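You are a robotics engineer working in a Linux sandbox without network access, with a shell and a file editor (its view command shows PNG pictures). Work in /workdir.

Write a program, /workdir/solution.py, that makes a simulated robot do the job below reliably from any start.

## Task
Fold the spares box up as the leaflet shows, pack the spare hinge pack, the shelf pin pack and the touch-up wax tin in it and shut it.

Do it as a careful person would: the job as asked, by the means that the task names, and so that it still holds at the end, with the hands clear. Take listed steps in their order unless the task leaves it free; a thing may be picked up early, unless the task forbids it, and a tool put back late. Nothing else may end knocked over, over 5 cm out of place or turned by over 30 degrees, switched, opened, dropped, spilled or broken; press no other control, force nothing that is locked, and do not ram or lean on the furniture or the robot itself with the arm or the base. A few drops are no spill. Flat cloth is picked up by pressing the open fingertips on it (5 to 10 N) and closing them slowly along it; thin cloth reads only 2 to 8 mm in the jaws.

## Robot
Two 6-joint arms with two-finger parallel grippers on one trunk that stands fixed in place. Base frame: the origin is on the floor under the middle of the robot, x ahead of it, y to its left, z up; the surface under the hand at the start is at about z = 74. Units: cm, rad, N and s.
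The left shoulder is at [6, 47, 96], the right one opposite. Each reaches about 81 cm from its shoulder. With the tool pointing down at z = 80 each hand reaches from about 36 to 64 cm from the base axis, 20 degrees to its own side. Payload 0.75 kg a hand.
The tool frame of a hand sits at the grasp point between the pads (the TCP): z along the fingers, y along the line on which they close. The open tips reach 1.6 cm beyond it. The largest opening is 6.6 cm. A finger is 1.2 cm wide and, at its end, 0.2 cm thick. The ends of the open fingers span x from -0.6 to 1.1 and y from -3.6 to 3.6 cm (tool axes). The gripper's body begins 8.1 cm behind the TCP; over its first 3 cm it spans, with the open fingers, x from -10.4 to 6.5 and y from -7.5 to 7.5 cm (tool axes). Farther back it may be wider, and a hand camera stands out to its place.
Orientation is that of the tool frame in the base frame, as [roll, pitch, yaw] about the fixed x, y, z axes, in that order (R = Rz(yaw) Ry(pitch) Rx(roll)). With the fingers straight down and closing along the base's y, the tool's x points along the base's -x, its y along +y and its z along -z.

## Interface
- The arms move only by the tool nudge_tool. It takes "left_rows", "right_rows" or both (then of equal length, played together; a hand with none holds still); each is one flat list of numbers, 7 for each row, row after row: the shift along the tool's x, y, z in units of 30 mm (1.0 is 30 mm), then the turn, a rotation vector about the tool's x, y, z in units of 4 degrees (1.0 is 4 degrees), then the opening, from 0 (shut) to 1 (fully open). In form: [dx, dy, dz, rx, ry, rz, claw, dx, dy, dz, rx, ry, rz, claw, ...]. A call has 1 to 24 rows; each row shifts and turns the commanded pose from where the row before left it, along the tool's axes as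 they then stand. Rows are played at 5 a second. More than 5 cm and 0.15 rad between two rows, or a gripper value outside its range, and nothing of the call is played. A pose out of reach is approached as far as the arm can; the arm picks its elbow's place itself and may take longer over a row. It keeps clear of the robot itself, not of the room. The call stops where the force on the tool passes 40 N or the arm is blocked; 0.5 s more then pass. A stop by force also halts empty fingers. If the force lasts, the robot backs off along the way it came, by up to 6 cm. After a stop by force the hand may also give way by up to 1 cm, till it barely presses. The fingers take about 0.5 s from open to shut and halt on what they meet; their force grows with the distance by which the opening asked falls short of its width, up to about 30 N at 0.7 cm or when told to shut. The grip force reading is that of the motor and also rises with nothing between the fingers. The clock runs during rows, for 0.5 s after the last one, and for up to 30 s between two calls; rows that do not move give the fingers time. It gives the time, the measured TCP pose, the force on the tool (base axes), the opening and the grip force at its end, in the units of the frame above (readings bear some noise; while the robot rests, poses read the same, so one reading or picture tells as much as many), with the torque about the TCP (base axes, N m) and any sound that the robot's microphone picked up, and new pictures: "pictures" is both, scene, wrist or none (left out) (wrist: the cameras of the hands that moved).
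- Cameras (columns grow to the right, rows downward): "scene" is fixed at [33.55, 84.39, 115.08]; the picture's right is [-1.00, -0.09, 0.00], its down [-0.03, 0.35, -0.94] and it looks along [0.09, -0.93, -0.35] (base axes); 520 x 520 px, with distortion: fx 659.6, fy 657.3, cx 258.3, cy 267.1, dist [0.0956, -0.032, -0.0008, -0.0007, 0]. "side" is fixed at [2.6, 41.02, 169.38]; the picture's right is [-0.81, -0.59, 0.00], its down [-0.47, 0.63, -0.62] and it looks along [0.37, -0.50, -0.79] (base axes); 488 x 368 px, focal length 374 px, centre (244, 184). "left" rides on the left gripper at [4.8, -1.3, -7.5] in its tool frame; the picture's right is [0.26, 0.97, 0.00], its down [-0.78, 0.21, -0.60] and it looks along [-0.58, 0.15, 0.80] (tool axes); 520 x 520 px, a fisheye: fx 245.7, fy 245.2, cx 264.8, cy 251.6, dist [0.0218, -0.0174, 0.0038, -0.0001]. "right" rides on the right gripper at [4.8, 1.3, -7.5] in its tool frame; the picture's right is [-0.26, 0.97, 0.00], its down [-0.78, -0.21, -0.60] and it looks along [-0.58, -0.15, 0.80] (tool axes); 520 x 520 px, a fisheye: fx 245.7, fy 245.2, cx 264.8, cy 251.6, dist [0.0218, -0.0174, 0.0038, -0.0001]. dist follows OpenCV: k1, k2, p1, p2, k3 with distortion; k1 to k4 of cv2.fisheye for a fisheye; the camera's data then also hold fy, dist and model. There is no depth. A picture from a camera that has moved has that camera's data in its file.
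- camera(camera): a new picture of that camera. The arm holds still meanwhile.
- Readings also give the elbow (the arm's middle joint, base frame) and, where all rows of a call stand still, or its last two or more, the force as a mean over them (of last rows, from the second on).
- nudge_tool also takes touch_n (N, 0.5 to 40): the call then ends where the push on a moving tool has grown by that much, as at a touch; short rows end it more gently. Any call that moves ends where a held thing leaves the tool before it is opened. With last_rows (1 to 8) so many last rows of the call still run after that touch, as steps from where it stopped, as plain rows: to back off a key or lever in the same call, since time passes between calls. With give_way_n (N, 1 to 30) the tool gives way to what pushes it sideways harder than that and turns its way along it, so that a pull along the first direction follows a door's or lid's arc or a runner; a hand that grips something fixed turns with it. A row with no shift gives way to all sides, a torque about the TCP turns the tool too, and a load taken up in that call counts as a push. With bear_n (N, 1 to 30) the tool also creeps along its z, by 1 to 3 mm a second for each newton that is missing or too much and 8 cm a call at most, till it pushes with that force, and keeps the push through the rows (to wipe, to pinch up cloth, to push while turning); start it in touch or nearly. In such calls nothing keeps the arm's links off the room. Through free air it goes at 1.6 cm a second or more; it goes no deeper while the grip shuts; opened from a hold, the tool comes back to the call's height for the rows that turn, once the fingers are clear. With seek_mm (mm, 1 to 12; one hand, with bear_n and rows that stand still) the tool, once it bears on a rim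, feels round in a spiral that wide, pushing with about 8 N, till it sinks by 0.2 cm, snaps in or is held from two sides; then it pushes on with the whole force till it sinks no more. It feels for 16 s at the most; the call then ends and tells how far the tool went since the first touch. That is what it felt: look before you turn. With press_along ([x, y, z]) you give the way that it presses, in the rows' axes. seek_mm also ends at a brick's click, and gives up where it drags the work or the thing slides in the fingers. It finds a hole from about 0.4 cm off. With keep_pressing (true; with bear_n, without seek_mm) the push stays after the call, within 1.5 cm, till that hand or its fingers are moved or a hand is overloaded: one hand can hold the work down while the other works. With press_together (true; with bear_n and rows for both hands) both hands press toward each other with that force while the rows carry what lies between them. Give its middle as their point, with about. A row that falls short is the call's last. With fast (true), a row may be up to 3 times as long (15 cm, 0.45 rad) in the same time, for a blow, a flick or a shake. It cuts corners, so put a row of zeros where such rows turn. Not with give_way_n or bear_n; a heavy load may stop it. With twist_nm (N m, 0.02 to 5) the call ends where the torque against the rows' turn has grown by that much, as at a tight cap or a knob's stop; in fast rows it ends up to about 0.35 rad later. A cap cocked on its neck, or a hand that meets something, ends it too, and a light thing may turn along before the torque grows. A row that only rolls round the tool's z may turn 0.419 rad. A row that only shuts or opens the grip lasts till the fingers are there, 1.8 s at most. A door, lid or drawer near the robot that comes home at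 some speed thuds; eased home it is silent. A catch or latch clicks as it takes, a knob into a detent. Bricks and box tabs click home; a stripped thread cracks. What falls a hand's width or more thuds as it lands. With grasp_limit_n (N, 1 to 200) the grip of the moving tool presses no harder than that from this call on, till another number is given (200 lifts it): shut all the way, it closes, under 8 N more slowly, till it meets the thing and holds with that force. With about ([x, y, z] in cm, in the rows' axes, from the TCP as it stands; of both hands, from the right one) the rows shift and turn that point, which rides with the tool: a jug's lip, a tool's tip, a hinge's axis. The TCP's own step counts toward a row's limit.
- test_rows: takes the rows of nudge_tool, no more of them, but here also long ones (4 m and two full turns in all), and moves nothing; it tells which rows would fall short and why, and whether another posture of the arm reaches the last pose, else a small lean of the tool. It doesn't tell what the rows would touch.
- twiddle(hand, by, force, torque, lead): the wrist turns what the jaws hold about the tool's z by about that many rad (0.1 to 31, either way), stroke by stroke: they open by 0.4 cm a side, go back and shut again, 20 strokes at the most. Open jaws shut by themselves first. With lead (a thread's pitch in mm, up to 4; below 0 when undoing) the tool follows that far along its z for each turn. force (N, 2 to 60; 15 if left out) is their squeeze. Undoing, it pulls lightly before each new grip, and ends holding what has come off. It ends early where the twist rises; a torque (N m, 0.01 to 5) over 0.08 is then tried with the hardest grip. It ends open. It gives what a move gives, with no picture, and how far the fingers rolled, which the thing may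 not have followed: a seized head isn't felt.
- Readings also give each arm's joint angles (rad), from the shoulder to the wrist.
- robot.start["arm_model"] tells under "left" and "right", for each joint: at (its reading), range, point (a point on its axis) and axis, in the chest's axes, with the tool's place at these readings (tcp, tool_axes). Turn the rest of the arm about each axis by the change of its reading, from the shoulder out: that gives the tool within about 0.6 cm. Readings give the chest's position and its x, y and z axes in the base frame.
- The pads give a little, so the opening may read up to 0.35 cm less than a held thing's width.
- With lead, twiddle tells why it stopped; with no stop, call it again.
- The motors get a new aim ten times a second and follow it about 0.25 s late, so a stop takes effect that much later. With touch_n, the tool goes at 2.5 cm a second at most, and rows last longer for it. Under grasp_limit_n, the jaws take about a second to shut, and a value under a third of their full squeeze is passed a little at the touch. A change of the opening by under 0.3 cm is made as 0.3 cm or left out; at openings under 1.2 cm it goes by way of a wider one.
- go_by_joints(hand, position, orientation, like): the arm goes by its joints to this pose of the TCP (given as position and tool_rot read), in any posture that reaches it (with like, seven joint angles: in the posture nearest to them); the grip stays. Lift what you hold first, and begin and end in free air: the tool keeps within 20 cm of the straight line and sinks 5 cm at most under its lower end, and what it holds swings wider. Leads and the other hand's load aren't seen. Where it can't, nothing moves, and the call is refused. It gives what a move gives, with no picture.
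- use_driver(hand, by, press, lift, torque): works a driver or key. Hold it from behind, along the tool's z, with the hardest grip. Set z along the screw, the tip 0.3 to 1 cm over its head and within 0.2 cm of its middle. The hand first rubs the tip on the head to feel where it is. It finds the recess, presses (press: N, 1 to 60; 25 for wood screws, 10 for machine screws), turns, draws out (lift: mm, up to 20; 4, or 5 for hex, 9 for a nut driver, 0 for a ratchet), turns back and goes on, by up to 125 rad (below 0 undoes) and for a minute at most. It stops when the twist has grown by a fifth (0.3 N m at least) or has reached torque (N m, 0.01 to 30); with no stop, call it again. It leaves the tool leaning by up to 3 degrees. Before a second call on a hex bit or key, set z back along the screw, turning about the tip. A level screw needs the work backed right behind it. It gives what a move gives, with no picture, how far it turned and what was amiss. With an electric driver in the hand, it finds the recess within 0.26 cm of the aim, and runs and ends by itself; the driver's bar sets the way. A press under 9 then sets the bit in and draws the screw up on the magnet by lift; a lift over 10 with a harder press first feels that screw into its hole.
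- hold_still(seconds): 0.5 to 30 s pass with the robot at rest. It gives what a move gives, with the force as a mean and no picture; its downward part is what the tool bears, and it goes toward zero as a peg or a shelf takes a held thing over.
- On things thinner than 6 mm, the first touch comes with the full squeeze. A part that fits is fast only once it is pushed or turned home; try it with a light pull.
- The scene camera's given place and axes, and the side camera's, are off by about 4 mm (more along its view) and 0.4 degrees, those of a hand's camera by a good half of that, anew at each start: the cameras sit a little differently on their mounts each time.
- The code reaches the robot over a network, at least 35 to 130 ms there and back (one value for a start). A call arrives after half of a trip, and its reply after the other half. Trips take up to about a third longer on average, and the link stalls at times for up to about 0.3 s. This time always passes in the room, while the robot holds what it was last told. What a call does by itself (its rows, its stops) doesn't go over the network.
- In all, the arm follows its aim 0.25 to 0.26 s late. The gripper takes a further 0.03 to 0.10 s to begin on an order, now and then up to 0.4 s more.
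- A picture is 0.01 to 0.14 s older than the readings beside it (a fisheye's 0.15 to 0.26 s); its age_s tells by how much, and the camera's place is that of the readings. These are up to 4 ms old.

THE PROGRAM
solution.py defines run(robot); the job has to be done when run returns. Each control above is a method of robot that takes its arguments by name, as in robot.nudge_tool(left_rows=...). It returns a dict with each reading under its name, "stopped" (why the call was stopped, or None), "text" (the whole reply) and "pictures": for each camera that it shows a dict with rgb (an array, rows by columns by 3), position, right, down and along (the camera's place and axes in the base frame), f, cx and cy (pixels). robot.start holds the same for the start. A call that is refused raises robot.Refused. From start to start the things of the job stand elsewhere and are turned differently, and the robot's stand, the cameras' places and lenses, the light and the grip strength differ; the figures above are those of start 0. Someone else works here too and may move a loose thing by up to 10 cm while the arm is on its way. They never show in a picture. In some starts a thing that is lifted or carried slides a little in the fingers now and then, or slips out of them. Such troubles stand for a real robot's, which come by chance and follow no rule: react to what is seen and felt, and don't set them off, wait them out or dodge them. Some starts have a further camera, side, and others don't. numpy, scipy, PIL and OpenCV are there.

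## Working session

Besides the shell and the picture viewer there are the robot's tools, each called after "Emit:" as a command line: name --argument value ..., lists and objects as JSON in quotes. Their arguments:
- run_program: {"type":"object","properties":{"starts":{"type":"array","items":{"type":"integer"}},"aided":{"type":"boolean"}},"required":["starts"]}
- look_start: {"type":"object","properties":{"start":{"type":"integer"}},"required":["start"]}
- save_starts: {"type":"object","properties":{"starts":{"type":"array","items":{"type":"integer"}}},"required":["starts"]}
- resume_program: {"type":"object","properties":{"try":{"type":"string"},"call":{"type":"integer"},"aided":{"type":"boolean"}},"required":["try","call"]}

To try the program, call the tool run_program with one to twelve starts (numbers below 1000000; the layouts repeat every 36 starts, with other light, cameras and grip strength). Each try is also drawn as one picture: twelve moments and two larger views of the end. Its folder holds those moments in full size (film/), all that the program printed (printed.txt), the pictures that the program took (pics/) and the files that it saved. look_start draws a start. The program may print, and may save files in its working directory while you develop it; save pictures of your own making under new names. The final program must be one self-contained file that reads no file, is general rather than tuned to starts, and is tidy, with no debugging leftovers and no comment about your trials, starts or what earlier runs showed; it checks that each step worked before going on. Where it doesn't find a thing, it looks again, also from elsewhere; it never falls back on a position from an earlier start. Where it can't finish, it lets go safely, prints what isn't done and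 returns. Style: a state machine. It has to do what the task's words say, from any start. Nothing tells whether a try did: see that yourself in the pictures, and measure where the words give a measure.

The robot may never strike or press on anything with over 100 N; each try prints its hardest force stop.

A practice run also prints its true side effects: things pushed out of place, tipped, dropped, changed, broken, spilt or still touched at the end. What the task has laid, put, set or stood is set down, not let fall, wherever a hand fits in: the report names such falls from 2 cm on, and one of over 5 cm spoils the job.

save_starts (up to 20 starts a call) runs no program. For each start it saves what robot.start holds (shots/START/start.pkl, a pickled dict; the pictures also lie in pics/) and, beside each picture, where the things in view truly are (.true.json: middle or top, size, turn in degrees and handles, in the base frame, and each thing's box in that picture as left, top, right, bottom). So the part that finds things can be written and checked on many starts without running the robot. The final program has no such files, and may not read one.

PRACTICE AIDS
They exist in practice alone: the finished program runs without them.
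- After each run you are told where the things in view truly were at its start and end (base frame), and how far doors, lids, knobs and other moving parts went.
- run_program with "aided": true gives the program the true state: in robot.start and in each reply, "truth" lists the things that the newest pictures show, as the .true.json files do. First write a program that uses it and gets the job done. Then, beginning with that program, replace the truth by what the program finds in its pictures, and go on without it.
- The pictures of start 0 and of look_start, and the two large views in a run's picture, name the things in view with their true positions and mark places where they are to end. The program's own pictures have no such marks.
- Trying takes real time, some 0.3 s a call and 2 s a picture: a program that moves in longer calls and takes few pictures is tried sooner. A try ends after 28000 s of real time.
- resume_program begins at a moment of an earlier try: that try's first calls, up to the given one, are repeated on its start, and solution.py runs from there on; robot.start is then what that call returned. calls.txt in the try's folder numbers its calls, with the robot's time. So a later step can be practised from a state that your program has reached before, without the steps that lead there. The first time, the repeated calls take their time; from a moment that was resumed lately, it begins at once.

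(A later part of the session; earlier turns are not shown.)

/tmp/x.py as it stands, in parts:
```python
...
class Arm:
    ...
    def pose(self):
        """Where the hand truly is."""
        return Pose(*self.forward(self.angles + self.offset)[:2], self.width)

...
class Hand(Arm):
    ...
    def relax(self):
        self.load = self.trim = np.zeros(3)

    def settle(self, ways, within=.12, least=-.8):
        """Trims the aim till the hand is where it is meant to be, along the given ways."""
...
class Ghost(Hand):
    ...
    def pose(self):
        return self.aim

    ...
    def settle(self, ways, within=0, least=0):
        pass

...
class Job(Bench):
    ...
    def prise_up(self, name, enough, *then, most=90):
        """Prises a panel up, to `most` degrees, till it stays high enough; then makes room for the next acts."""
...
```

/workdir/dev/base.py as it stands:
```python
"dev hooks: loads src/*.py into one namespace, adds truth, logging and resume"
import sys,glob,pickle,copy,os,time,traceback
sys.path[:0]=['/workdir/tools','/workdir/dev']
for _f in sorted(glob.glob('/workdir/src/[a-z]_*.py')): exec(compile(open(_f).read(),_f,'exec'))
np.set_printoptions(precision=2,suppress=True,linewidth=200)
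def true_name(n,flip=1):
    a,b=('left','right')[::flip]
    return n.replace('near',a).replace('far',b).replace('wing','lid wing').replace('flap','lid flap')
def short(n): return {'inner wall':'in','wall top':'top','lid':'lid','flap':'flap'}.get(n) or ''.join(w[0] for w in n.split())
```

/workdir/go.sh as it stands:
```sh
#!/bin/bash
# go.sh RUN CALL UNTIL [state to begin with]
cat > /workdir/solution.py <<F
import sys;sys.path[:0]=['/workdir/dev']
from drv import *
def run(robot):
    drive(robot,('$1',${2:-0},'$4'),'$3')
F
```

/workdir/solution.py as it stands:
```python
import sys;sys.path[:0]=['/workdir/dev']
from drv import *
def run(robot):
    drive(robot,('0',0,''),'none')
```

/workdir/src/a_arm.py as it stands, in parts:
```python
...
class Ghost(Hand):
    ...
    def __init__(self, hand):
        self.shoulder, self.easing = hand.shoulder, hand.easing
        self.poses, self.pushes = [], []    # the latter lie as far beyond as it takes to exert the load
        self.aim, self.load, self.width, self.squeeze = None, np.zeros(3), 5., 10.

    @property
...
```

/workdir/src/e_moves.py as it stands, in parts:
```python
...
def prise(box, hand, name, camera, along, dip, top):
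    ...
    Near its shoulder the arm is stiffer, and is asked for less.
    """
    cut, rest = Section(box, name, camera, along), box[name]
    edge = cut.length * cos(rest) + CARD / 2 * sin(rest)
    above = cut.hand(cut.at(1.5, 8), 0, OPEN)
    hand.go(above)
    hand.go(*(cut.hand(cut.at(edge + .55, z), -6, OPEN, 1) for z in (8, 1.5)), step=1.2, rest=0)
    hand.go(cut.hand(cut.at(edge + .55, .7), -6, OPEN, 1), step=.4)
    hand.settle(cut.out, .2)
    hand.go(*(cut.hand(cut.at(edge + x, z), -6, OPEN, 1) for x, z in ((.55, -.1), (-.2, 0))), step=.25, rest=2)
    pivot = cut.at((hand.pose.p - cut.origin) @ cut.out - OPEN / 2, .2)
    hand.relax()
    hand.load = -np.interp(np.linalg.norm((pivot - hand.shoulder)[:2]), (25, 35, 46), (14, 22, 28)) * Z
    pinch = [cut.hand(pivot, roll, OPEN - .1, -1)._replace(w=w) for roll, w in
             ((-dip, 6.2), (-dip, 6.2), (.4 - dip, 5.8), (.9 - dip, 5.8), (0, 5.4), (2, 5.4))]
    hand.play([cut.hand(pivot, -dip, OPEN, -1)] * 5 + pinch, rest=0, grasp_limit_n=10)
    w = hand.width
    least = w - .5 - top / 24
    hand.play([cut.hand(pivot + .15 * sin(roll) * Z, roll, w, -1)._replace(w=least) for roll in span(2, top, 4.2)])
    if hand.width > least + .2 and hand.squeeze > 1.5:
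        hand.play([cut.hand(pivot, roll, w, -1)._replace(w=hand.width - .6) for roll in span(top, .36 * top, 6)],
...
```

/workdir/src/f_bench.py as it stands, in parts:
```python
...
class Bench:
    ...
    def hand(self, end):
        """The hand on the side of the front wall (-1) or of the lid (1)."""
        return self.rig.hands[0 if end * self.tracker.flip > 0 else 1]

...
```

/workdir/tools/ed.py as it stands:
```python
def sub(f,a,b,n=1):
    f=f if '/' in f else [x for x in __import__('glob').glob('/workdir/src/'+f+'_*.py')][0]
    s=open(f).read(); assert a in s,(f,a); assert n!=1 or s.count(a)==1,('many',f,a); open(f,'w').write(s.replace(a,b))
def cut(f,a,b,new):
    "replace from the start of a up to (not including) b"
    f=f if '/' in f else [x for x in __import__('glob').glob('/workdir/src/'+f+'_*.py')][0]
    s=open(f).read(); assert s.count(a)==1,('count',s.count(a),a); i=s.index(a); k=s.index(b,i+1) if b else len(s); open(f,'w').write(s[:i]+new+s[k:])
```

```bash
cd /workdir && cat src/g_job.py; cat tools/prises2.py; ls runs | tail -20
```

```text
# ---------------------------------------------------------------------------------- the job

SIDES = ["far side", "near side"]
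EARS = ["far front ear", "near front ear", "far back ear", "near back ear"]
WINGS = ["far wing", "near wing"]


def reach_berth(box, hand, u, v, camera):
    """Where the hand sets an item down in the box."""
    hand.go(box.hand(u, v, 9, camera, 0, 6), box.hand(u, v, .9, camera, 0, 6))


class Job(Bench):
    """The state machine. Each state checks its own work and gives the next state."""

    def __init__(self, robot):
        super().__init__(robot)
        self.state, self.failed, self.faults = self.survey, None, Counter()

    @property
    def order(self):
        return [self.survey, self.sides, self.crease_inner_wall, self.ears, self.front_wall, self.back_wall,
                self.lid_flaps, self.pack, self.lift_lid, self.shut, self.tuck, self.check]

    # ------------------------------------------------------------------ taking stock

    def find_blank(self, view):
        """Looks for the flat blank anywhere before the robot, either way round."""
        trials = []
        for flip in (1, -1):
            trial = copy.copy(self.tracker)
            trial.flip, trial.mean, trial.spread = flip, self.tracker.mean.copy(), self.tracker.spread.copy()
            trial.mean[PLACE] = 40, -5 * flip, 0
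            trial.forget(PLACE, [9, 9, 30])
            trial.forget(JITTER, [.06] * 3 + [.002] * 3)
            trial.mean = trial.search(view, 26, 48)
            trials.append((trial.fit(view, trial.mean.copy(), (25, 20, 14, 9, 6, 4)), flip))
        fit, flip = max(trials, key=lambda trial: trial[0].quality)
        if fit.quality > .65:
            self.tracker.flip = flip
            self.tracker.adopt_fit(view, fit)
        return fit.quality > .65

    def map_room(self, views):
        """Finds the table, the leaflet and the items in the pictures from high up."""
        for view in views:
            self.tracker.place_camera(view)
        box = self.box
        self.edge = find_table_edge(views, box)
        grid = np.array([(x, y, TABLE) for x in range(15, 70) for y in range(-70, 71)])
        self.bare = cKDTree(grid[table_evidence(views, box, grid) < 0])
        self.solids = [PLATFORM, find_leaflet([views[1], views[6]], box)]
        if self.solids[1] is None:
            raise Fault("can't find the leaflet")
        for item in self.items:
            item.error = np.inf
            for view in views:
                item.spot(view)

    def calibrate(self, end):
        """Learns a hand's errors from pictures of the blank in several postures, and from a touch."""
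        hand, box, options = self.hand(end), self.box, []
        self.park(self.other(hand))
        for distance in (19, 28, 37):
            if len(options) < 12:
                options += [pose for v in (6 + 14 * end, 6 + 2 * end)
                            for pose, _ in self.vantages(hand, box.at(0, v), distance, (0, 40))]
        joints, chosen = np.array([hand.solve(pose) for pose in options]), [0]
        while len(chosen) < 5:
            chosen.append(np.linalg.norm(joints[:, None] - joints[chosen], axis=2).min(1).argmax())
        for view in self.tour(hand, [options[k] for k in sorted(chosen, key=lambda k: joints[k, 5])], 5):
            self.tracker.see(view, 13)
        above, height = self.touch_spot(hand, (0, end))
        self.travel(hand, above)
        hand.go(raised(above, height + 1.1), rest=0)
        hand.go(raised(above, height - .8), step=.3, rest=2)
        self.tracker.touch(hand, TABLE + height)
        hand.go(above, rest=0)

    def touch_spot(self, hand, camera):
        """A pose over flat card or bare table near the hand's place of work, and the height under it."""
        box, usual = self.box, np.array([38, 10.5 * np.sign(hand.shoulder[1]), TABLE])
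        ring = np.array([(r * cos(a), r * sin(a), 0) for r in (1, 2.5) for a in range(0, 360, 45)])
        options = []
        for spot in usual + np.array([(x, y, 0) for x in range(-10, 9, 2) for y in range(-16, 17, 2)]):
            card = SHAPE.label(box.local(spot + ring)) >= 0
            pose = box.hand(*box.local(spot)[:2], 6, camera)
            if ((card.all() or not card.any()) and self.edge.gap(spot + ring)[0] > 1
                    and all(item.solid().gap(spot + ring)[0] > 5 for item in self.loose)
                    and np.linalg.norm((spot - hand.shoulder)[:2]) < 54
                    and self.clearance(hand, [pose, raised(pose, 0)]) > 1):
                options.append((np.linalg.norm(spot - usual) - 8 * card[0], pose, CARD * card[0]))
        return min(options, key=lambda option: option[0])[1:]

    def survey(self):
        views, found = [], False
        for hand in self.rig.hands:
            hand.anchor()
        for hand in self.rig.hands:
            for view in self.sweep_table(hand):
                views.append(view)
                if found:
                    self.tracker.see(view, 13)
                else:
                    found = self.find_blank(view)
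        if not found:
            raise Fault("can't find the blank")
        self.map_room(views)
        for end in (1, -1):
            self.calibrate(end)
        self.map_room(views)
        for item in self.items:
            if item.centre is None:
                self.locate(item)
        return self.sides

    # ------------------------------------------------------------------ folding

    def prising(self, name, dip=2.4, top=52):
        end = 1 if PANELS[name].parent == "lid" else -1
        camera = (0, end) if name in SIDES + WINGS else (-1, 0)
        return Act(prise, self.hand(end), name, camera, 4 * (name in SIDES), dip, top)

    def strip(self, hand):
        """Lays down card that has come up with a fingertip, and pins it while that hand lifts."""
        end = 1 if hand is self.hand(-1) else -1
        u, v, _ = self.box.local(hand.aim.p)
        pin = Act(press, self.other(hand), end, v + end * (12 - abs(u) / 3), 30, 18, -.4 * u)
        hand.go(raised(hand.aim, .4), step=.8)
        self.holders.add(hand)
        self.tracker.loosen(1.5, {})
        with self.holding(pin):
            hand.shift(8 * Z, step=.6)
            self.holders.remove(hand)

    def prise_up(self, name, enough, *then, most=90):
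        """Prises a panel up, to `most` degrees, till it stays high enough; then makes room for the next acts."""
        dips, dip = itertools.cycle((3.1, 2.4, 3.6, 1.9)), 2.4
        for attempt in range(9):
            before = self.box[name]
            if before > enough:
                self.arrange(*then)
                return
            top = min(32 if before < 6 and name.startswith("far") else 52, most - before)
            act = self.prising(name, dip, top)
            if not attempt or self.slack([act], self.box)[0] < -.8:
                self.arrange(act, then=then)
            self.perform(act)
            self.tracker.expect(name, before + .3 * top, 10)
            if PANELS[name].parent == "lid":
                self.tracker.loosen(0, {"back wall": 4, "lid": 2})
            if not self.tracker.see(self.picture(act.hand), 13):
                self.strip(act.hand)
            if not self.knows([name]):
                self.look(act.hand, name, here=False)
            if self.box[name] < before + 4:
                dip = next(dips)
        raise Fault(f"the {name} won't come off the table")

    def fold_to(self, name, least, aim, top, act_for, jostled=()):
        """Overfolds a panel, further each time, till it comes to rest at `least` degrees or more."""
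        for _ in range(4):
            act = act_for(top)
            self.perform(act)
            self.tracker.expect(name, aim - 4, 13)
            for other, angle, doubt in jostled:
                self.tracker.expect(other, angle, doubt)
            self.look(act.hand, name)
            if self.box[name] >= least:
                return
            top = min(top + min((aim - self.box[name]) / 2, 10), 168)
        raise Fault(f"the {name} won't stay up")

    def side_acts(self, name, top=152):
        return Act(press, self.hand(1), 1, 4, 25), Act(fold_over, self.hand(-1), name, (0, 1), -4, 12, top, 20)

    def sides(self):
        while todo := [name for name in SIDES if self.box[name] < 82]:
            name = min(todo, key=lambda side: self.plan([self.prising(side), *self.side_acts(side)]).cost)
            hold, push = self.side_acts(name)
            self.prise_up(name, 23, hold, push)
            ears = [(ear, -30, 12) for ear in EARS if PANELS[ear].parent == name]
            with self.holding(hold):
                self.fold_to(name, 82, 92, 150, lambda top: self.side_acts(name, top)[1], ears)
        return self.crease_inner_wall

    def crease_inner_wall(self):
        """Gives the inner wall its first crease while there is still room for the hand.

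        This crease has to stay stiff enough to serve as a lever for the one beside it.
        """
        self.prise_up("inner wall", 14, most=54)
        return self.ears

    def ears(self):
        for name in EARS:
            u, end = np.sign(PANELS[name].crease[:2]).astype(int)
            side, hand = PANELS[name].parent, self.hand(end)
            if self.tracker.doubt(name) > 4:
                self.look(hand, name, here=False)
            if self.box[name] < 70:
                def sweep(top):
                    return Act(sweep_ear, hand, name, 21 if u > 0 else 12, top)

                hold = Act(clamp, self.other(hand), -end, u, *((6, 25) if end < 0 else (-1.5, 15)))
                self.arrange(hold, sweep(150))
                with self.holding(hold):
                    self.tracker.expect(side, 90, 2)
                    self.tracker.loosen(0, {ear: 6 for ear in EARS if PANELS[ear].parent == side})
                    self.look(hand, name, here=False)
                    self.fold_to(name, 70, 85, 150, sweep)
                self.tracker.loosen(.3, {side: 3})
        return self.front_wall

    def front_wall(self):
        hand = self.hand(-1)
        hold = Act(press, self.hand(1), 1, 3.5, 35)
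        lift, crack, roll = (Act(move, hand) for move in (lift_front_wall, break_wall_top, roll_wall_over))

        def expect(angles, doubts):
            for expectation in zip(WALL, angles, doubts):
                self.tracker.expect(*expectation)

        def cracked():
            return self.box["wall top"] + self.box["inner wall"] > 60

        self.arrange(hold, lift, crack, roll)
        with self.holding(hold):
            if self.box["front wall"] < 15:
                self.perform(lift)
                expect((37, 4, min(self.box["inner wall"], 38)), (8, 1, 6))
                self.look(hand, "front wall")
            if self.box["front wall"] < 75:
                for act in (crack, Act(break_wall_top, hand, 5.05)):
                    if not cracked():
                        expect((22, 58, 22) if self.perform(act) else (42, 18, 22), (6, 1, 12))
                        self.look(hand, "front wall", "inner wall")
                if not cracked():
                    raise Fault("the wall's top crease hasn't given")
                self.rig.clicks = 0
                if not .5 < self.perform(roll) < DOUBLED:
                    expect((55, 58, 50), (18, 3, 20))
                    raise Fault("the inner wall hasn't come down")
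                expect((90, 80, 100), (4, 2, 2))
            for ear in EARS[:2]:
                self.tracker.expect(ear, 90, 1)
            for height, lean in ((3, 14), (2, 16), (3.5, 18), (1.2, 12), (2, -8)):
                if self.rig.clicks >= 2:
                    break
                self.perform(Act(lock_wall, hand, height, lean))
                if not self.rig.clicks:
                    expect((72, 64, 80), (20, 10, 22))
                    self.look(hand, "front wall", here=False)
                    if self.box["front wall"] < 75:
                        raise Fault("the front wall has sprung open")
                    expect((90, 80, 100), (4, 2, 2))
        self.look(hand, "front wall")
        if self.rig.clicks < 1 or abs(self.box["front wall"] - 90) > 8:
            raise Fault("the tabs haven't gone into their slots")
        return self.back_wall

    def back_wall(self):
        """Stands the back wall up, with the flap for a handle."""
        hand = self.hand(1)
        hold, up = Act(press, self.hand(-1), -1, -2, 25), Act(raise_back_wall, hand)
        self.prise_up("flap", 10, hold, up)
        with self.holding(hold):
            self.perform(up)
            for expectation in (("back wall", 1, 3), ("lid", 2, 3), ("flap", 30, 10)):
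                self.tracker.expect(*expectation)
            self.look(hand, "lid", "flap")
        return self.lid_flaps

    def lid_flaps(self):
        hand, hold = self.hand(1), Act(press, self.hand(-1), -1, 16.2, 30)
        for name, camera, lean, dwell, least, aim, first in (
                *((wing, (0, -1), 12, 15, 90, 96, 149) for wing in WINGS), ("flap", (-1, 0), 0, 0, 58, 68, 128)):
            def push(top):
                return Act(fold_over, hand, name, camera, 0, lean, top, dwell)

            if self.box[name] < least:
                self.prise_up(name, 23, hold, push(first))
                with self.holding(hold):
                    self.tracker.expect("back wall", 0, 1)
                    self.tracker.expect("lid", 0, 1)
                    self.fold_to(name, least, aim, first, push)
                self.tracker.loosen(.2, {"back wall": 2, "lid": 2})
        return self.pack

    # ------------------------------------------------------------------ packing and shutting

    def stow(self, item):
        """Sets an item down in its berth, and gives the hand that did."""
        self.locate(item)
        hand = self.nearest(item)
        if self.grasps(item, hand)[0].R[2, 2] > -.999:
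            self.put_aside(item)
            self.locate(item)
        berth = Act(reach_berth, hand, *item.berth, (0, -1 if hand is self.hand(-1) else 1))
        self.arrange(berth)
        self.look(hand, here=False)
        with self.in_hand(item, hand):
            goal = berth.poses(self.box)[-1]
            self.carry(item, hand, goal._replace(p=hand.aim.p[2] * Z + goal.p * (1, 1, 0) + CARD * Z, w=0))
        return hand

    def in_box(self, item, view):
        """Whether this picture, or else a closer look, shows the item in the box."""
        if not self.sight(item, view, .3):
            self.locate(item)
        return (np.abs(self.box.local(item.points())) < (9.7, 8.6, 5.2)).all()

    def pack(self):
        for item in self.items:
            if item not in self.packed:
                hand = self.stow(item)
                self.tracker.loosen(1, {})
                view, due = self.look(hand, here=False), self.packed | {item}
                self.packed = {thing for thing in due if self.in_box(thing, view)}
                if missing := due - self.packed:
                    raise Fault(f"the {missing.pop().name} isn't in the box")
        return self.lift_lid

    def lift_lid(self):
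        """Gives the lid its crease, which also leaves its end off the table."""
        hand = self.hand(1)
        hold, lift = Act(press, self.hand(-1), -1, 11.6, 28), Act(crease_lid, hand)
        for _ in range(3):
            if lid_section(self.box)[2] > 7.5 and self.box["lid"] > 7:
                return self.shut
            self.arrange(hold, lift)
            with self.holding(hold):
                self.tracker.expect("back wall", 0, 1)
                self.perform(lift)
            self.tracker.expect("back wall", 3, 3)
            self.tracker.expect("lid", 18, 8)
            self.look(hand, "lid", here=False)
        raise Fault("the lid won't come off the table")

    def shut(self):
        """Brings the lid most of the way over, with the box held down by its front wall."""
        front, back = self.hand(-1), self.hand(1)
        braces = [Act(press, front, -1, -8.75, 42, 12, 0, 5.5)] * (lid_gap(self.box) > 55)
        over = Act(bring_lid_over, back, 45)
        self.arrange(*braces, over, Act(tuck_reach, front))
        for brace in braces:
            self.perform(brace)
            self.holders.add(front)
        self.perform(over)
        self.holders = {back}
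        if braces:
            back.wait(15)
            front.bear(0 * Z)
            front.go(*(self.box.hand(0, v, z, (0, 1), 42) for v, z in ((-9.5, 7), (-15, 9))), step=1.)
        for name in EARS[2:]:
            self.tracker.expect(name, 90, 1)
        return self.tuck

    def tuck(self):
        """With the lid nearly down, pushes the flap inside the front wall and presses the lid home."""
        front, back = self.hand(-1), self.hand(1)
        held, asked = self.box, 45
        for attempt in range(3):
            back.play([astride_fold(held, gap) for gap in span(asked, 27, 2.5)], rest=3)
            self.look_at_lid(27, held["flap"], 12)
            box, gap, flap = self.box, lid_gap(self.box), self.box["flap"]
            if gap > 35:
                raise Fault("the lid hasn't come down")
            self.travel(front, raised(box.hand(0, -17, 0, (0, 1), 45), 11))
            front.go(on_flap(box, gap, flap - 22, 3.1), step=1.)
            front.load = box.way(0, 6 + 2 * attempt)
            front.play([on_flap(box, np.interp(angle, (flap, 108), (gap, gap - 2)), angle, 3.1)
                        for angle in span(flap - 22, 108, 7)], rest=2)
            gaps, asked = span(gap, 10, 1.6), 10 - max(0, gap - 27)
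            self.rig.play({back: [astride_fold(held, g + asked - 10) for g in gaps],
                           front: [on_flap(box, min(g, gap - 2), 108, np.interp(g, (10, 17), (1.6, 3.1)))
                                   for g in gaps]}, rest=2)
            front.relax()
            front.shift(box.way(0, -7, 2.5), step=.8)
            if self.flap_is_in():
                break
        else:
            raise Fault("the flap won't go in")
        back.play([astride_fold(held, gap) for gap in span(asked, asked - 8, 2)])
        self.tracker.expect("lid", 92 - self.box["back wall"], 3)
        self.travel(front, Act(press_home, front).poses(self.box)[0])
        press_home(self.box, front)
        back.shift(box.way(0, .8, 1), step=.5, rest=0)
        back.relax()
        back.shift(9 * Z, step=1., rest=0)
        self.holders.clear()
        return self.check

    def look_at_lid(self, gap, flap, doubt):
        """Measures the lid, which should be about `gap` degrees from shut on an upright back wall."""
        self.tracker.loosen(.6, {})
        for expectation in (("back wall", 89, 3), ("lid", 91 - gap, 6), ("flap", flap, doubt)):
            self.tracker.expect(*expectation)
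        self.look(self.hand(-1), "lid", here=False)

    def flap_is_in(self):
        """Looks at the lid's height, then from right above for a flap before the front wall."""
        front = self.hand(-1)
        self.look_at_lid(10, 75, 28)
        self.tracker.expect("flap", 75, 28)
        self.travel(front, peering(self.box.at(0, -8, 27), self.box.at(0, -4, 5), self.box.way(0, 1)))
        self.look(front)
        edge = self.box.local(self.box.folded(np.array([[0, 34.65, CARD / 2]])))[0]
        if lid_gap(self.box) > 15 or self.tracker.doubt("flap") < UNSURE and edge[1] < -9.3:
            return False
        self.tracker.expect("flap", 90, 3)
        return True

    def check(self):
        """Makes sure that the lid stays level with the hands off it."""
        front = self.hand(-1)
        for attempt in range(3):
            self.tracker.expect("back wall", 88, 2)
            self.tracker.expect("lid", 90, 10)
            self.tracker.loosen(.7, {})
            front.wait(10)
            self.look(front, "lid", here=False)
            if not 2 < lid_gap(self.box) < 12 or attempt == 2:
                break
            self.perform(Act(press_home, front, .4 * (attempt + 1)))
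        if lid_gap(self.box) > 5:
            raise Fault("the lid hasn't stayed shut")
        for hand in self.rig.hands:
            self.park(hand)

    # ------------------------------------------------------------------ running

    def recover(self):
        """Frees the hands and finds the box again, then takes the work up where it failed."""
        self.holders.clear()
        for hand in sorted(self.rig.hands, key=lambda hand: hand.load[2], reverse=True):
            self.free(hand)
        if self.faults[self.failed] > 5 or self.faults.total() > 20:
            return self.give_up
        if self.failed in (self.tuck, self.check):
            for expectation in zip(COVER, (55, 35, 70), (15, 18, 20)):
                self.tracker.expect(*expectation)
        if self.failed != self.survey:
            doubts = {name: 3 for name in CREASES if self.tracker.doubt(name) < SURE}
            if self.failed == self.front_wall:
                doubts.update(dict.fromkeys(WALL[::2], 15))
            self.tracker.loosen(1, doubts)
            self.find_box_again()
            for name in CREASES:
                if self.tracker.doubt(name) > 8:
                    with suppress(Fault):
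                        self.look(self.hand(1 if PANELS[name].crease[1] > 0 else -1), name, here=False)
        return self.lift_lid if self.failed in (self.shut, self.tuck, self.check) else self.failed

    def find_box_again(self):
        """Looks for the box where it was, else all over the table."""
        with suppress(Fault):
            self.look(self.hand(1), here=False)
            return
        if not any(self.tracker.see(view, 26) for hand in self.rig.hands for view in self.sweep_table(hand)):
            raise Fault("can't find the box")

    def give_up(self):
        names = [state.__name__.replace("_", " ") for state in self.order[self.order.index(self.failed):]]
        print("Not done:", ", ".join(names))
        for hand in self.rig.hands:
            with suppress(Fault):
                self.park(hand)

    def step(self):
        try:
            self.state = self.state()
        except (Fault, ValueError) as fault:
            print(f"{self.state.__name__}: {fault}")
            if self.state != self.recover:
                self.failed = self.state
            self.faults[self.failed] += 1
            self.state = self.recover


def run(robot):
    job = Job(robot)
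    while job.state:
        job.step()
"every prise: height lag before touch, force at the pinch, outcome"
import sys;sys.path[:0]=['/workdir/dev']
from drv import *
R=[]
for d in sorted(sum((glob.glob('/workdir/runs/'+a+'*') for a in sys.argv[1:] if a[0]!='-'),[])):
    L=pickle.load(open(d+'/log.pkl','rb'));txt=open(d+'/trace.txt').read();n0=int(re.search(r'#(\d+)',txt)[1]);flip=pickle.load(open(sorted(glob.glob(d+'/snap_*.pkl'))[0],'rb'))['tracker'].flip
    for m in re.finditer(r'#(\d+) prise (.) (.*)',txt):
        a=int(m[1])-n0;b=[int(x)-n0 for x in re.findall(r'#(\d+)',txt[m.end():])][0];h={'l':'left','r':'right'}[m[2]];tn=true_name(m[3].strip(),flip)
        E=[e for e in L[a:min(b,a+25)] if 'arms' in e];pre=[e for e in E if abs(e['arms'][h]['aim'].p[2]-TABLE-1.04)<.12 and not e['arms'][h]['load'].any() and e['arms'][h]['aim'].w>6.55]
        ld=[e for e in E if e['arms'][h]['load'][2]<-5]
        if not pre or not ld or tn not in ld[0]['T']: continue
        A=pre[0]['arms'][h];p=A['pose'].p;stop=any('force' in (e['r']['stopped'] or '') for e in ld)
        R.append((int(d[-3:].strip('t')),NAMES.index(m[3].strip()),p[2]-A['aim'].p[2],np.hypot(p[0]-6,abs(p[1]-(47 if h=='left' else -47))),-ld[0]['arms'][h]['load'][2],np.linalg.norm(ld[0]['r'][h+'_force']),ld[0]['r'][h+'_force'][2],L[min(b,a+25)-1]['T'][tn]['now']-pre[0]['T'][tn]['now'],pre[0]['T'][tn]['now'],stop,len(ld)))
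R=np.array(R,float);print(len(R),'lag',np.percentile(R[:,2],[1,10,50,90,99]).round(2))
for lo,hi in ((-1,-.2),(-.2,-.1),(-.1,0),(0,.1),(.1,.25),(.25,1)):
    s=R[(R[:,2]>=lo)&(R[:,2]<hi)];s2=s[s[:,9]==0];print((lo,hi),len(s),'fail %.2f'%np.mean(s2[:,7]<3),'stops',int(s[:,9].sum()),'Fz/load %.2f'%np.median(s2[:,6]/s2[:,4]),'|F| p90 %.0f'%np.percentile(s2[:,5],90))
for r in R[R[:,9]>0]: print('stop',int(r[0]),NAMES[int(r[1])],'lag %.2f d %.0f load %.0f |F| %.0f before %.0f call %d'%(r[2],r[3],r[4],r[5],r[8],r[10]))
for k in set(R[:,1]):
    s=R[(R[:,1]==k)&(R[:,9]==0)];print(NAMES[int(k)],len(s),'fail %.2f'%np.mean(s[:,7]<3),'d',np.percentile(s[:,3],[10,50,90]).round(),'Fz',np.percentile(s[:,6],[10,50,90]).round(),'|F|',np.percentile(s[:,5],[50,90,100]).round())
for lo,hi in ((-9,10),(10,15),(15,20),(20,25),(25,50)):
    s=R[(R[:,6]>=lo)&(R[:,6]<hi)&(R[:,9]==0)];print('Fz',(lo,hi),len(s),'fail %.2f'%np.mean(s[:,7]<3))
112_start139
113_start139
114_start139
115_start139
116_start132
117_start137
118_start137
119_start139
120_start144
120_start145
120_start146
120_start147
120_start148
120_start149
120_start150
120_start151
120_start152
120_start153
120_start154
120_start155
```

```bash
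cd /workdir && python3 tools/prises2.py 098 105 109 120
```

```text
547 lag [-0.58 -0.4  -0.22 -0.01  0.6 ]
(-1, -0.2) 307 fail 0.09 stops 7 Fz/load 0.82 |F| p90 27
(-0.2, -0.1) 118 fail 0.03 stops 1 Fz/load 0.67 |F| p90 23
(-0.1, 0) 74 fail 0.05 stops 0 Fz/load 0.43 |F| p90 21
(0, 0.1) 18 fail 0.11 stops 0 Fz/load 0.39 |F| p90 21
(0.1, 0.25) 9 fail 0.11 stops 0 Fz/load 0.63 |F| p90 19
(0.25, 1) 21 fail 0.57 stops 0 Fz/load 0.17 |F| p90 19
stop 100 inner wall lag -0.25 d 40 load 26 |F| 22 before 0 call 2
stop 99 flap lag -0.58 d 40 load 26 |F| 29 before 19 call 3
stop 135 far side lag -0.24 d 55 load 28 |F| 17 before 22 call 2
stop 145 flap lag -0.36 d 36 load 24 |F| 23 before 0 call 2
stop 146 near wing lag -0.10 d 37 load 24 |F| 20 before 0 call 2
stop 148 inner wall lag -0.39 d 41 load 27 |F| 24 before -0 call 2
stop 154 inner wall lag -0.58 d 36 load 24 |F| 6 before -0 call 1
stop 155 near wing lag -0.60 d 37 load 24 |F| 4 before 0 call 1
inner wall 55 fail 0.05 d [36. 41. 43.] Fz [17. 21. 26.] |F| [23. 29. 31.]
flap 92 fail 0.02 d [37. 40. 43.] Fz [18. 21. 25.] |F| [22. 27. 31.]
near side 91 fail 0.00 d [35. 42. 45.] Fz [18. 21. 24.] |F| [23. 26. 29.]
near wing 75 fail 0.28 d [36. 37. 38.] Fz [18. 21. 25.] |F| [23. 28. 31.]
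far side 117 fail 0.09 d [51. 55. 56.] Fz [10. 12. 15.] |F| [18. 20. 21.]
far wing 109 fail 0.12 d [46. 51. 53.] Fz [ 5. 11. 13.] |F| [17. 19. 21.]
Fz (-9, 10) 58 fail 0.26
Fz (10, 15) 165 fail 0.06
Fz (15, 20) 105 fail 0.05
Fz (20, 25) 180 fail 0.07
Fz (25, 50) 31 fail 0.23
```

```bash
cd /workdir && PYTHONPATH=tools python3 - <<'E'
from ed import *
sub('e','''    hand.settle(cut.out, .2)
    hand.go(*(cut.hand(cut.at(edge + x, z), -6, OPEN, 1) for x, z in ((.55, -.1), (-.2, 0))), step=.25, rest=2)
    pivot = cut.at((hand.pose.p - cut.origin) @ cut.out - OPEN / 2, .2)
    hand.relax()
''','''    level = np.clip(hand.aim.p[2] - hand.pose.p[2] - .15, -.7, .4) * Z
    hand.settle(cut.out, .2)
    hand.trim = hand.trim + level
    hand.go(*(cut.hand(cut.at(edge + x, z), -6, OPEN, 1) for x, z in ((.55, -.1), (-.2, 0))), step=.25, rest=2)
    pivot = cut.at((hand.pose.p - cut.origin) @ cut.out - OPEN / 2, .2)
    hand.trim = level
''')
sub('a','''        self.aim, self.load, self.width, self.squeeze = None, np.zeros(3), 5., 10.
''','''        self.aim, self.width, self.squeeze = None, 5., 10.
        self.relax()
''')
sub('g','self.prise_up("inner wall", 14, most=54)','self.prise_up("inner wall", 15, most=54)')
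E
grep -n "def perform" -A28 src/f_bench.py; for s in 146 154 148 155 145; do ls runs/120_start$s | grep snap | tr '\n' ' '; echo; done; cat runs/120_start146/trace.txt | sed -n 1,200p | cut -c1-150 | grep -n -i "prise\|fault\|state" | tail -50
```

```text
218:    def perform(self, act):
219-        """Goes to where a move begins, makes sure of the box's place from there, and makes it."""
220-        self.park(self.other(act.hand))
221-        self.travel(act.hand, act.poses(self.box)[0])
222-        if not self.tracker.see(self.picture(act.hand)):
223-            self.look(act.hand, here=False)
224-        if self.hand_slack(act, self.box)[0] < -1.4 or not self.feasible([act], self.box, .02):
225-            raise Fault("the box has been moved")
226-        self.travel(act.hand, act.poses(self.box)[0])
227-        box = self.box
228-        self.tracker.loosen(.25 if self.holders else .5, {})
229-        try:
230-            return act.move(box, act.hand, *act.details)
231-        except Fault:
232-            self.tracker.loosen(1, dict.fromkeys(act.creases(), 20))
233-            raise
234-
235-    @contextmanager
236-    def holding(self, act):
237-        """One hand holds the box down meanwhile."""
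238-        self.perform(act)
239-        self.holders.add(act.hand)
240-        yield
241-        lifted = act.hand.aim._replace(p=act.hand.aim.p + 9 * Z)
242-        if self.clearance(act.hand, [act.hand.aim, lifted]) < 1:
243-            self.park(self.other(act.hand))
244-        let_go(act.hand)
245-        self.holders.remove(act.hand)
246-
snap_0079_sides.pkl snap_0224_crease_inner_wall.pkl snap_0242_ears.pkl snap_0381_front_wall.pkl snap_0449_back_wall.pkl snap_0502_lid_flaps.pkl snap_0667_lid_flaps.pkl snap_0781_lid_flaps.pkl snap_0850_pack.pkl snap_0942_lift_lid.pkl snap_0968_shut.pkl snap_0990_tuck.pkl snap_1020_check.pkl 
snap_0083_sides.pkl snap_0242_crease_inner_wall.pkl snap_0265_crease_inner_wall.pkl snap_0281_ears.pkl snap_0445_front_wall.pkl snap_0526_back_wall.pkl snap_0568_lid_flaps.pkl snap_0831_pack.pkl snap_0931_lift_lid.pkl snap_0959_shut.pkl snap_0980_tuck.pkl snap_1010_check.pkl 
snap_0076_sides.pkl snap_0235_crease_inner_wall.pkl snap_0262_crease_inner_wall.pkl snap_0262_ears.pkl snap_0405_front_wall.pkl snap_0478_back_wall.pkl snap_0523_lid_flaps.pkl snap_0772_pack.pkl snap_0848_lift_lid.pkl snap_0876_shut.pkl snap_0897_tuck.pkl snap_0927_check.pkl 
snap_0078_sides.pkl snap_0254_crease_inner_wall.pkl snap_0271_ears.pkl snap_0417_front_wall.pkl snap_0506_back_wall.pkl snap_0550_lid_flaps.pkl snap_0663_lid_flaps.pkl snap_0761_pack.pkl snap_0853_lift_lid.pkl snap_0882_shut.pkl snap_0903_tuck.pkl snap_0934_check.pkl 
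snap_0078_sides.pkl snap_0319_crease_inner_wall.pkl snap_0365_crease_inner_wall.pkl snap_0365_ears.pkl snap_0542_front_wall.pkl snap_0625_back_wall.pkl snap_0646_back_wall.pkl snap_0674_lid_flaps.pkl snap_0899_pack.pkl snap_1003_lift_lid.pkl snap_1029_shut.pkl snap_1050_tuck.pkl snap_1082_check.pkl 
3:#79 prise r far side
4:#92 prise r far side
12:#163 prise r near side
13:#179 prise r near side
18:#224 prise r inner wall
50:#460 prise l flap
55:#502 prise l far wing
57:#521 prise l far wing
59:#540 prise l far wing
61:#558 prise l far wing
63:#575 prise l far wing
65:#593 prise l far wing
67:#610 prise l far wing
69:#627 prise l far wing
71:#644 prise l far wing
73:#661 FAULT the far wing won't come off the table ['lid_flaps:284', 'prise_up:160']
77:#667 prise l far wing
81:#698 prise l far wing
87:#757 prise l near wing
88:#768 FAULT stopped in row 13 (left hand): the force on the tool passed its limit at 40 N (the readings are from after the stop); the commanded pose is
96:#808 prise l flap
```

```bash
cd /workdir && ./go.sh 120_start146 502 pack lid_flaps && cat solution.py && sed -n 1,80p dev/drv.py
```

```text
import sys;sys.path[:0]=['/workdir/dev']
from drv import *
def run(robot):
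    drive(robot,('120_start146',502,'lid_flaps'),'pack')
"dev driver: runs the job with truth printed beside the estimates"
from base import *
import base
LOUD=False
def trace(*a):
    if LOUD: print(*a)
    with open('trace.txt','a') as f: print(*a,file=f)
class Spy:
    def __init__(s,robot): s.robot=robot;s.start=robot.start;s.Refused=robot.Refused;s.n=0;s.pics=0;s.T={};s.log=[];s.note(robot.start);s.time=robot.start['time_s']
    def note(s,r):
        s.fresh=set()
        for t in r.get('truth') or []: n=t['name'].replace('spares box ','');s.T[n]=t;s.fresh.add(n)
    def __getattr__(s,name):
        f=getattr(s.robot,name)
        def call(**kw):
            if s.log and 'arms' in s.log[-1] and hasattr(base,'JOB'):
                for h in base.JOB.rig.hands: s.log[-1]['arms'][h.name].update(aim=h.aim,command=h.command)
            r=f(**kw);s.n+=1;s.note(r);s.time=r.get('time_s',s.time)
            s.log.append(dict(kind=name,time=s.time,T=dict(s.T),r={k:v for k,v in r.items() if k not in('pictures','truth')}));return r
        return call
class Dev(Job):
    quiet=False
    def say(s,*a):
        trace(f'#{s.rig.robot.n}',*a)
    def versus(s,names=None):
        spy=s.rig.robot;box=s.box;out=[]
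        for n in CREASES:
            t=spy.T.get(true_name(n,box.flip));e=box[n]
            if t is None: 
                if n in (names or ()):out.append(f'{short(n)}={e:.0f}')
            elif n in (names or ()) or (names is None and abs(t['now'])>1.5) or (abs(e-t['now'])>8 and true_name(n,box.flip) in spy.fresh and s.tracker.doubt(n)<4):
                out.append(f"{short(n)}={e:.0f}/{t['now']:.0f}"+('' if true_name(n,box.flip) in spy.fresh else '?'))
        t=spy.T.get('spares box')
        return ' '.join(out)+' @%.1f,%.1f,%.0f'%tuple(box.place)+(' e%.1f,%.1f,%.0f'%(box.place[0]-t['centre'][0],box.place[1]-t['centre'][1],(box.place[2]-t['yaw']+90)%180-90) if t else '')
    def look(s,hand,*names,**k):
        n=s.npics
        try: return Job.look(s,hand,*names,**k)
        finally: s.say('  look',hand.name[0],f'{s.npics-n}p q{s.tracker.quality:.2f}',s.versus(names))
    npics=0
    def picture(s,hand):
        s.npics+=1;v=Job.picture(s,hand);spy=s.rig.robot
        spy.log[-1]['pic']=dict(hand=hand.name,joints=hand.angles,width=hand.width,mean=s.tracker.mean.copy(),spread=s.tracker.spread.copy(),flip=s.tracker.flip,tones=v.tones);return v
    def perform(s,act):
        s.say(act.move.__name__,act.hand.name[0],*[np.round(d,1) if not isinstance(d,str) else d for d in act.details[:1 if act.move in(prise,slide,drag) else 0]]);return Job.perform(s,act)
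    def step(s):
        state=s.state
        def spied():
            try: return state()
            except Fault as e:
                s.say('FAULT',str(e)[:150],[f'{x.name}:{x.lineno}' for x in traceback.extract_tb(e.__traceback__)[1:]]);raise
        class W:
            __name__=state.__name__
            def __call__(w): s.state=state;return spied()
        s.state=W();Job.step(s)
    def put_aside(s,item): s.say('aside',item.name);Job.put_aside(s,item)
    def sight(s,item,view,within=.15):
        r=Job.sight(s,item,view,within);t=s.rig.robot.T.get(item.name)
        s.say('  sight',item.name.split()[-2],'%.2f'%item.error,*([item.centre[:2]-t['centre'][:2],round((item.yaw-t['yaw']+90)%180-90)] if t and item.centre is not None else []),'' if item.lying==item.size else item.lying);return r
    def snapshot(s):
        spy=s.rig.robot;d=dict(s.__dict__);d['state']=s.state.__name__;d['failed']=None;d['faults']=Counter();s.rig.robot=None;s.rig.reading={k:v for k,v in s.rig.reading.items() if k not in('pictures','truth')}
        d['views']={h:copy.copy(v) for h,v in s.views.items()}
        for v in d['views'].values(): v.colour=v.card=v.whiteness=None
        pickle.dump(d,open(f'snap_{spy.n:04d}_{d["state"]}.pkl','wb'));s.rig.robot=spy
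def drive(robot,FROM=None,until=None,cls=Dev):
    global LOUD
    spy=Spy(robot);LOUD=robot.start['time_s']>0
    if robot.start['time_s']>0:
        j=cls.__new__(cls);f=sorted(glob.glob(f'/workdir/runs/{FROM[0]}*/snap_{FROM[1]:04d}_*.pkl'))[0];j.__dict__.update(pickle.load(open(f,'rb')));j.rig.robot=spy;j.state=getattr(j,FROM[2] if len(FROM)>2 and FROM[2] else j.state);spy.n=FROM[1];j.failed=None;j.faults=Counter()
    else: j=cls(spy)
    base.JOB=j
    try:
        while j.state and j.state.__name__!=until:
            name=j.state.__name__;t=time.time();trace(f'== {name} #{spy.n} t={spy.time:.0f}',j.versus() if j.edge else '')
            if j.edge and name not in('recover','give_up'):j.snapshot()
            j.step()
        if j.state:j.snapshot()
        trace('END',j.versus(),spy.n,j.npics);print('END',spy.n,j.npics,'gap %.0f'%lid_gap(j.box))
    except Exception as e: print('EXC',repr(e)[:200],[f'{x.name}:{x.lineno}' for x in traceback.extract_tb(e.__traceback__)[1:]])
    finally: pickle.dump(spy.log,open('log.pkl','wb'))
    return j
```

Emit:
resume_program --try "120_start146" --call 502 --aided true

```text
start 146: the program ran to its end; ended at 1437 s after 184 calls; force stops 0; side effects: none; picture: runs/121_start146/film.png
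truly, at the start (base frame, cm): spares box middle [32.0, -4.3, 74.1], turned -6.0 degrees; spare hinge pack middle [53.2, -35.4, 75.2], turned 42.0 degrees; spares box inside top [32.0, -4.2, 74.3], turned -6.0 degrees; shelf pin pack middle [33.8, -33.3, 75.1], turned 161.0 degrees; touch-up wax tin middle [40.3, 37.0, 75.2], turned -53.0 degrees; spares box back wall middle [33.2, 6.9, 74.1], turned to -0.0 degrees (shut 90.0, open 0.0); spares box lid middle [34.3, 17.7, 74.1], turned to 0.0 degrees (shut 90.0, open 0.0); spares box inner wall middle [30.1, -21.5, 74.1], turned to -0.0 degrees (shut 90.0, open 0.0); spares box wall top middle [30.4, -18.6, 74.1], turned to -0.0 degrees (shut 90.0, open 0.0); spares box right front ear middle [43.0, -16.8, 74.1], turned to -0.0 degrees (shut 90.0, open 0.0); spares box right back ear middle [45.4, 5.5, 74.1], turned to 0.0 degrees (shut 90.0, open 0.0); spares box left back ear middle [20.9, 8.2, 74.1], turned to 0.0 degrees (shut 90.0, open 0.0); spares box front wall middle [30.7, -15.6, 74.1], turned to -0.0 degrees (shut 90.0, open 0.0); spares box right lid wing middle [45.5, 16.8, 74.1], turned to 0.0 degrees (shut 90.0, open 0.0); spares box left lid wing middle [23.1, 19.2, 74.1], turned to 0.0 degrees (shut 90.0, open 0.0); spares box right side middle [44.2, -5.6, 74.1], turned to 0.0 degrees (shut 90.0, open 0.0)
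truly, at the end (base frame, cm): spares box middle [38.8, -7.8, 74.1], turned -5.0 degrees; spare hinge pack middle [53.2, -35.4, 75.2], turned 42.0 degrees; spares box inside top [38.8, -7.6, 74.3], turned -5.0 degrees; shelf pin pack middle [33.8, -33.3, 75.1], turned 161.0 degrees; touch-up wax tin middle [40.3, 37.0, 75.2], turned -53.0 degrees; spares box lid flap middle [41.7, 23.0, 78.0], turned to 65.6 degrees (shut 90.0, open 0.0); spares box back wall middle [39.8, 3.5, 74.4], turned to 5.2 degrees (shut 90.0, open 0.0); spares box lid middle [40.9, 14.2, 75.3], turned to -0.8 degrees (shut 90.0, open 0.0); spares box left back ear middle [32.9, 1.4, 76.8], turned to 84.6 degrees (shut 90.0, open 0.0); spares box right back ear middle [46.3, 0.0, 76.8], turned to 87.7 degrees (shut 90.0, open 0.0); spares box right lid wing middle [50.0, 13.5, 77.3], turned to 90.8 degrees (shut 90.0, open 0.0); spares box left lid wing middle [31.8, 15.2, 77.3], turned to 92.1 degrees (shut 90.0, open 0.0); spares box left side middle [29.1, -6.9, 76.8], turned to 89.8 degrees (shut 90.0, open 0.0); spares box right side middle [48.4, -8.7, 76.8], turned to 89.6 degrees (shut 90.0, open 0.0); spares box wall top middle [38.0, -16.1, 79.5], turned to 83.1 degrees (shut 90.0, open 0.0); spares box inner wall middle [38.0, -15.7, 76.9], turned to 96.0 degrees (shut 90.0, open 0.0)
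truly, parts that move: spares box back wall turns from 90 (shut) to 0 (open) degrees: -0 at the start, -0.2 to 85.4 on the way, 5.2 at the end; spares box lid turns from 90 (shut) to 0 (open) degrees: 0 at the start, -1.5 to 8.2 on the way, -0.8 at the end; spares box inner wall turns from 90 (shut) to 0 (open) degrees: -0 at the start, -0 to 109.3 on the way, 96 at the end; spares box wall top turns from 90 (shut) to 0 (open) degrees: -0 at the start, -0 to 105.2 on the way, 83.1 at the end; spares box right front ear turns from 90 (shut) to 0 (open) degrees: -0 at the start, -32.1 to 144.5 on the way, 89.6 at the end; spares box right back ear turns from 90 (shut) to 0 (open) degrees: 0 at the start, -32.1 to 148.4 on the way, 87.7 at the end; spares box left back ear turns from 90 (shut) to 0 (open) degrees: 0 at the start, -54.8 to 143.6 on the way, 84.6 at the end; spares box front wall turns from 90 (shut) to 0 (open) degrees: -0 at the start, -1.3 to 90 on the way, 89.5 at the end
== lid_flaps #502 t=1075 fw=91/90 top=80/82 in=100/97 flap=19/19 ns=91/90 nfe=90/90 nbe=86/86 fs=90/90 ffe=90/90 fbe=88/89 @37.8,-4.4,4 e0.8,0.1,0
#502 prise l far wing
#523   look l 1p q0.79 fW=4/3? @37.7,-4.2,4 e0.6,0.2,0
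#523 prise l far wing
#536 prise l far wing
#551 press r
#560 fold_over l
#581   look l 3p q0.67 fW=91/91 @37.4,-4.0,9 e0.7,0.1,0
#584 slide r [39. -6. -4.]
#595   look r 1p q0.75  @39.1,-6.4,-4 e0.6,0.2,0
#595 prise l near wing
#611 press r
#621 fold_over l
#639   look l 1p q0.86 nW=91/92 @39.4,-6.3,-5 e0.6,0.2,-0
#642 prise l flap
#659 press r
#670 fold_over l
#684   look l 1p q0.83 flap=66/66 @39.5,-7.5,-5 e0.7,0.2,1
END fw=90/90? top=78/83 in=100/96 bw=-0/5 flap=66/66 ns=90/90 nW=91/92 nfe=90/90? nbe=85/85 fs=90/90 fW=91/91 ffe=90/90? fbe=89/88 @39.5,-7.5,-5 e0.7,0.3,-0 686 101
END 686 101 gap 180
```

```bash
cd /workdir && ./go.sh 120_start154 242 ears crease_inner_wall
```

```text
(no output)
```

Emit:
resume_program --try "120_start154" --call 242 --aided true

```text
start 154: the program ran to its end; ended at 541 s after 17 calls; force stops 0; side effects: none; picture: runs/122_start154/film.png
truly, at the start (base frame, cm): spares box middle [44.3, -11.0, 74.1], turned 19.0 degrees; spare hinge pack middle [67.2, -35.3, 75.2], turned -145.0 degrees; spares box inside top [44.2, -10.9, 74.3], turned 19.0 degrees; shelf pin pack middle [40.3, -42.6, 75.1], turned 70.0 degrees; touch-up wax tin middle [52.2, 31.3, 75.2], turned -49.0 degrees; spares box inner wall middle [50.0, -27.3, 74.1], turned to -0.0 degrees (shut 90.0, open 0.0); spares box wall top middle [49.0, -24.5, 74.1], turned to -0.0 degrees (shut 90.0, open 0.0); spares box front wall middle [48.0, -21.7, 74.1], turned to -0.0 degrees (shut 90.0, open 0.0); spares box left front ear middle [36.4, -25.7, 74.1], turned to -0.0 degrees (shut 90.0, open 0.0); spares box left lid wing middle [26.2, 6.4, 74.1], turned to 0.0 degrees (shut 90.0, open 0.0); spares box left back ear middle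 [28.9, -4.5, 74.1], turned to 0.0 degrees (shut 90.0, open 0.0); spares box left side middle [32.6, -15.1, 74.1], turned to 0.0 degrees (shut 90.0, open 0.0); spares box lid middle [36.9, 9.8, 74.1], turned to 0.0 degrees (shut 90.0, open 0.0); spares box right front ear middle [59.6, -17.6, 74.1], turned to -0.0 degrees (shut 90.0, open 0.0); spares box back wall middle [40.5, -0.4, 74.1], turned to -0.0 degrees (shut 90.0, open 0.0); spares box lid flap middle [33.5, 19.6, 74.1], turned to 0.0 degrees (shut 90.0, open 0.0)
truly, at the end (base frame, cm): spares box middle [37.1, -8.2, 74.2], turned -5.0 degrees; spare hinge pack middle [67.2, -35.3, 75.2], turned -145.0 degrees; spares box inside top [37.1, -8.0, 74.3], turned -5.0 degrees; shelf pin pack middle [40.3, -42.6, 75.1], turned 70.0 degrees; touch-up wax tin middle [52.2, 31.3, 75.2], turned -49.0 degrees; spares box inner wall middle [35.5, -25.2, 75.2], turned to 20.2 degrees (shut 90.0, open 0.0); spares box wall top middle [35.7, -22.4, 74.2], turned to 2.7 degrees (shut 90.0, open 0.0); spares box front wall middle [36.0, -19.5, 74.2], turned to -0.3 degrees (shut 90.0, open 0.0); spares box right front ear middle [46.4, -20.3, 76.8], turned to -13.0 degrees (shut 90.0, open 0.0); spares box left front ear middle [25.1, -18.1, 76.8], turned to -26.9 degrees (shut 90.0, open 0.0); spares box left side middle [27.4, -7.3, 76.8], turned to 89.7 degrees (shut 90.0, open 0.0); spares box right side middle [46.8, -9.1, 76.8], turned to 87.5 degrees (shut 90.0, open 0.0); spares box back wall middle [38.1, 3.1, 74.2], turned to 0.0 degrees (shut 90.0, open 0.0); spares box left back ear middle [27.1, 3.7, 76.8], turned to -26.9 degrees (shut 90.0, open 0.0); spares box lid flap middle [40.0, 24.2, 74.2],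 turned to 0.0 degrees (shut 90.0, open 0.0); spares box right back ear middle [48.5, 2.0, 76.8], turned to -13.0 degrees (shut 90.0, open 0.0)
truly, parts that move: spares box inner wall turns from 90 (shut) to 0 (open) degrees: -0 at the start, -0 to 45.8 on the way, 20.2 at the end; spares box wall top turns from 90 (shut) to 0 (open) degrees: -0 at the start, -0 to 12.9 on the way, 2.7 at the end; spares box front wall turns from 90 (shut) to 0 (open) degrees: -0 at the start, -0.4 to 0.1 on the way, -0.3 at the end; spares box left front ear turns from 90 (shut) to 0 (open) degrees: -0 at the start, -51.3 to -0 on the way, -26.9 at the end; spares box left lid wing turns from 90 (shut) to 0 (open) degrees: 0 at the start, 0 to 0.4 on the way, 0.3 at the end; spares box left back ear turns from 90 (shut) to 0 (open) degrees: 0 at the start, -51.3 to 0.1 on the way, -26.9 at the end; spares box left side turns from 90 (shut) to 0 (open) degrees: 0 at the start, 0 to 152.6 on the way, 89.7 at the end; spares box lid turns from 90 (shut) to 0 (open) degrees: 0 at the start, -0.1 to 0.1 on the way, -0 at the end
== crease_inner_wall #242 t=508 ns=91/90 nfe=-27/-27 nbe=-26/-27 fs=88/88 ffe=-30/-13 fbe=-30/-13 @36.9,-8.1,-5 e-0.0,0.3,-0
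#242 prise r inner wall
END top=0/3 in=19/20 ns=91/90 nfe=-27/-27 nbe=-26/-27 fs=88/88 ffe=-18/-13 fbe=-30/-13 @37.2,-8.1,-5 e0.1,0.1,-0 259 42
END 259 42 gap 180
```

```bash
cd /workdir && ./go.sh 120_start148 235 ears crease_inner_wall
```

```text
(no output)
```

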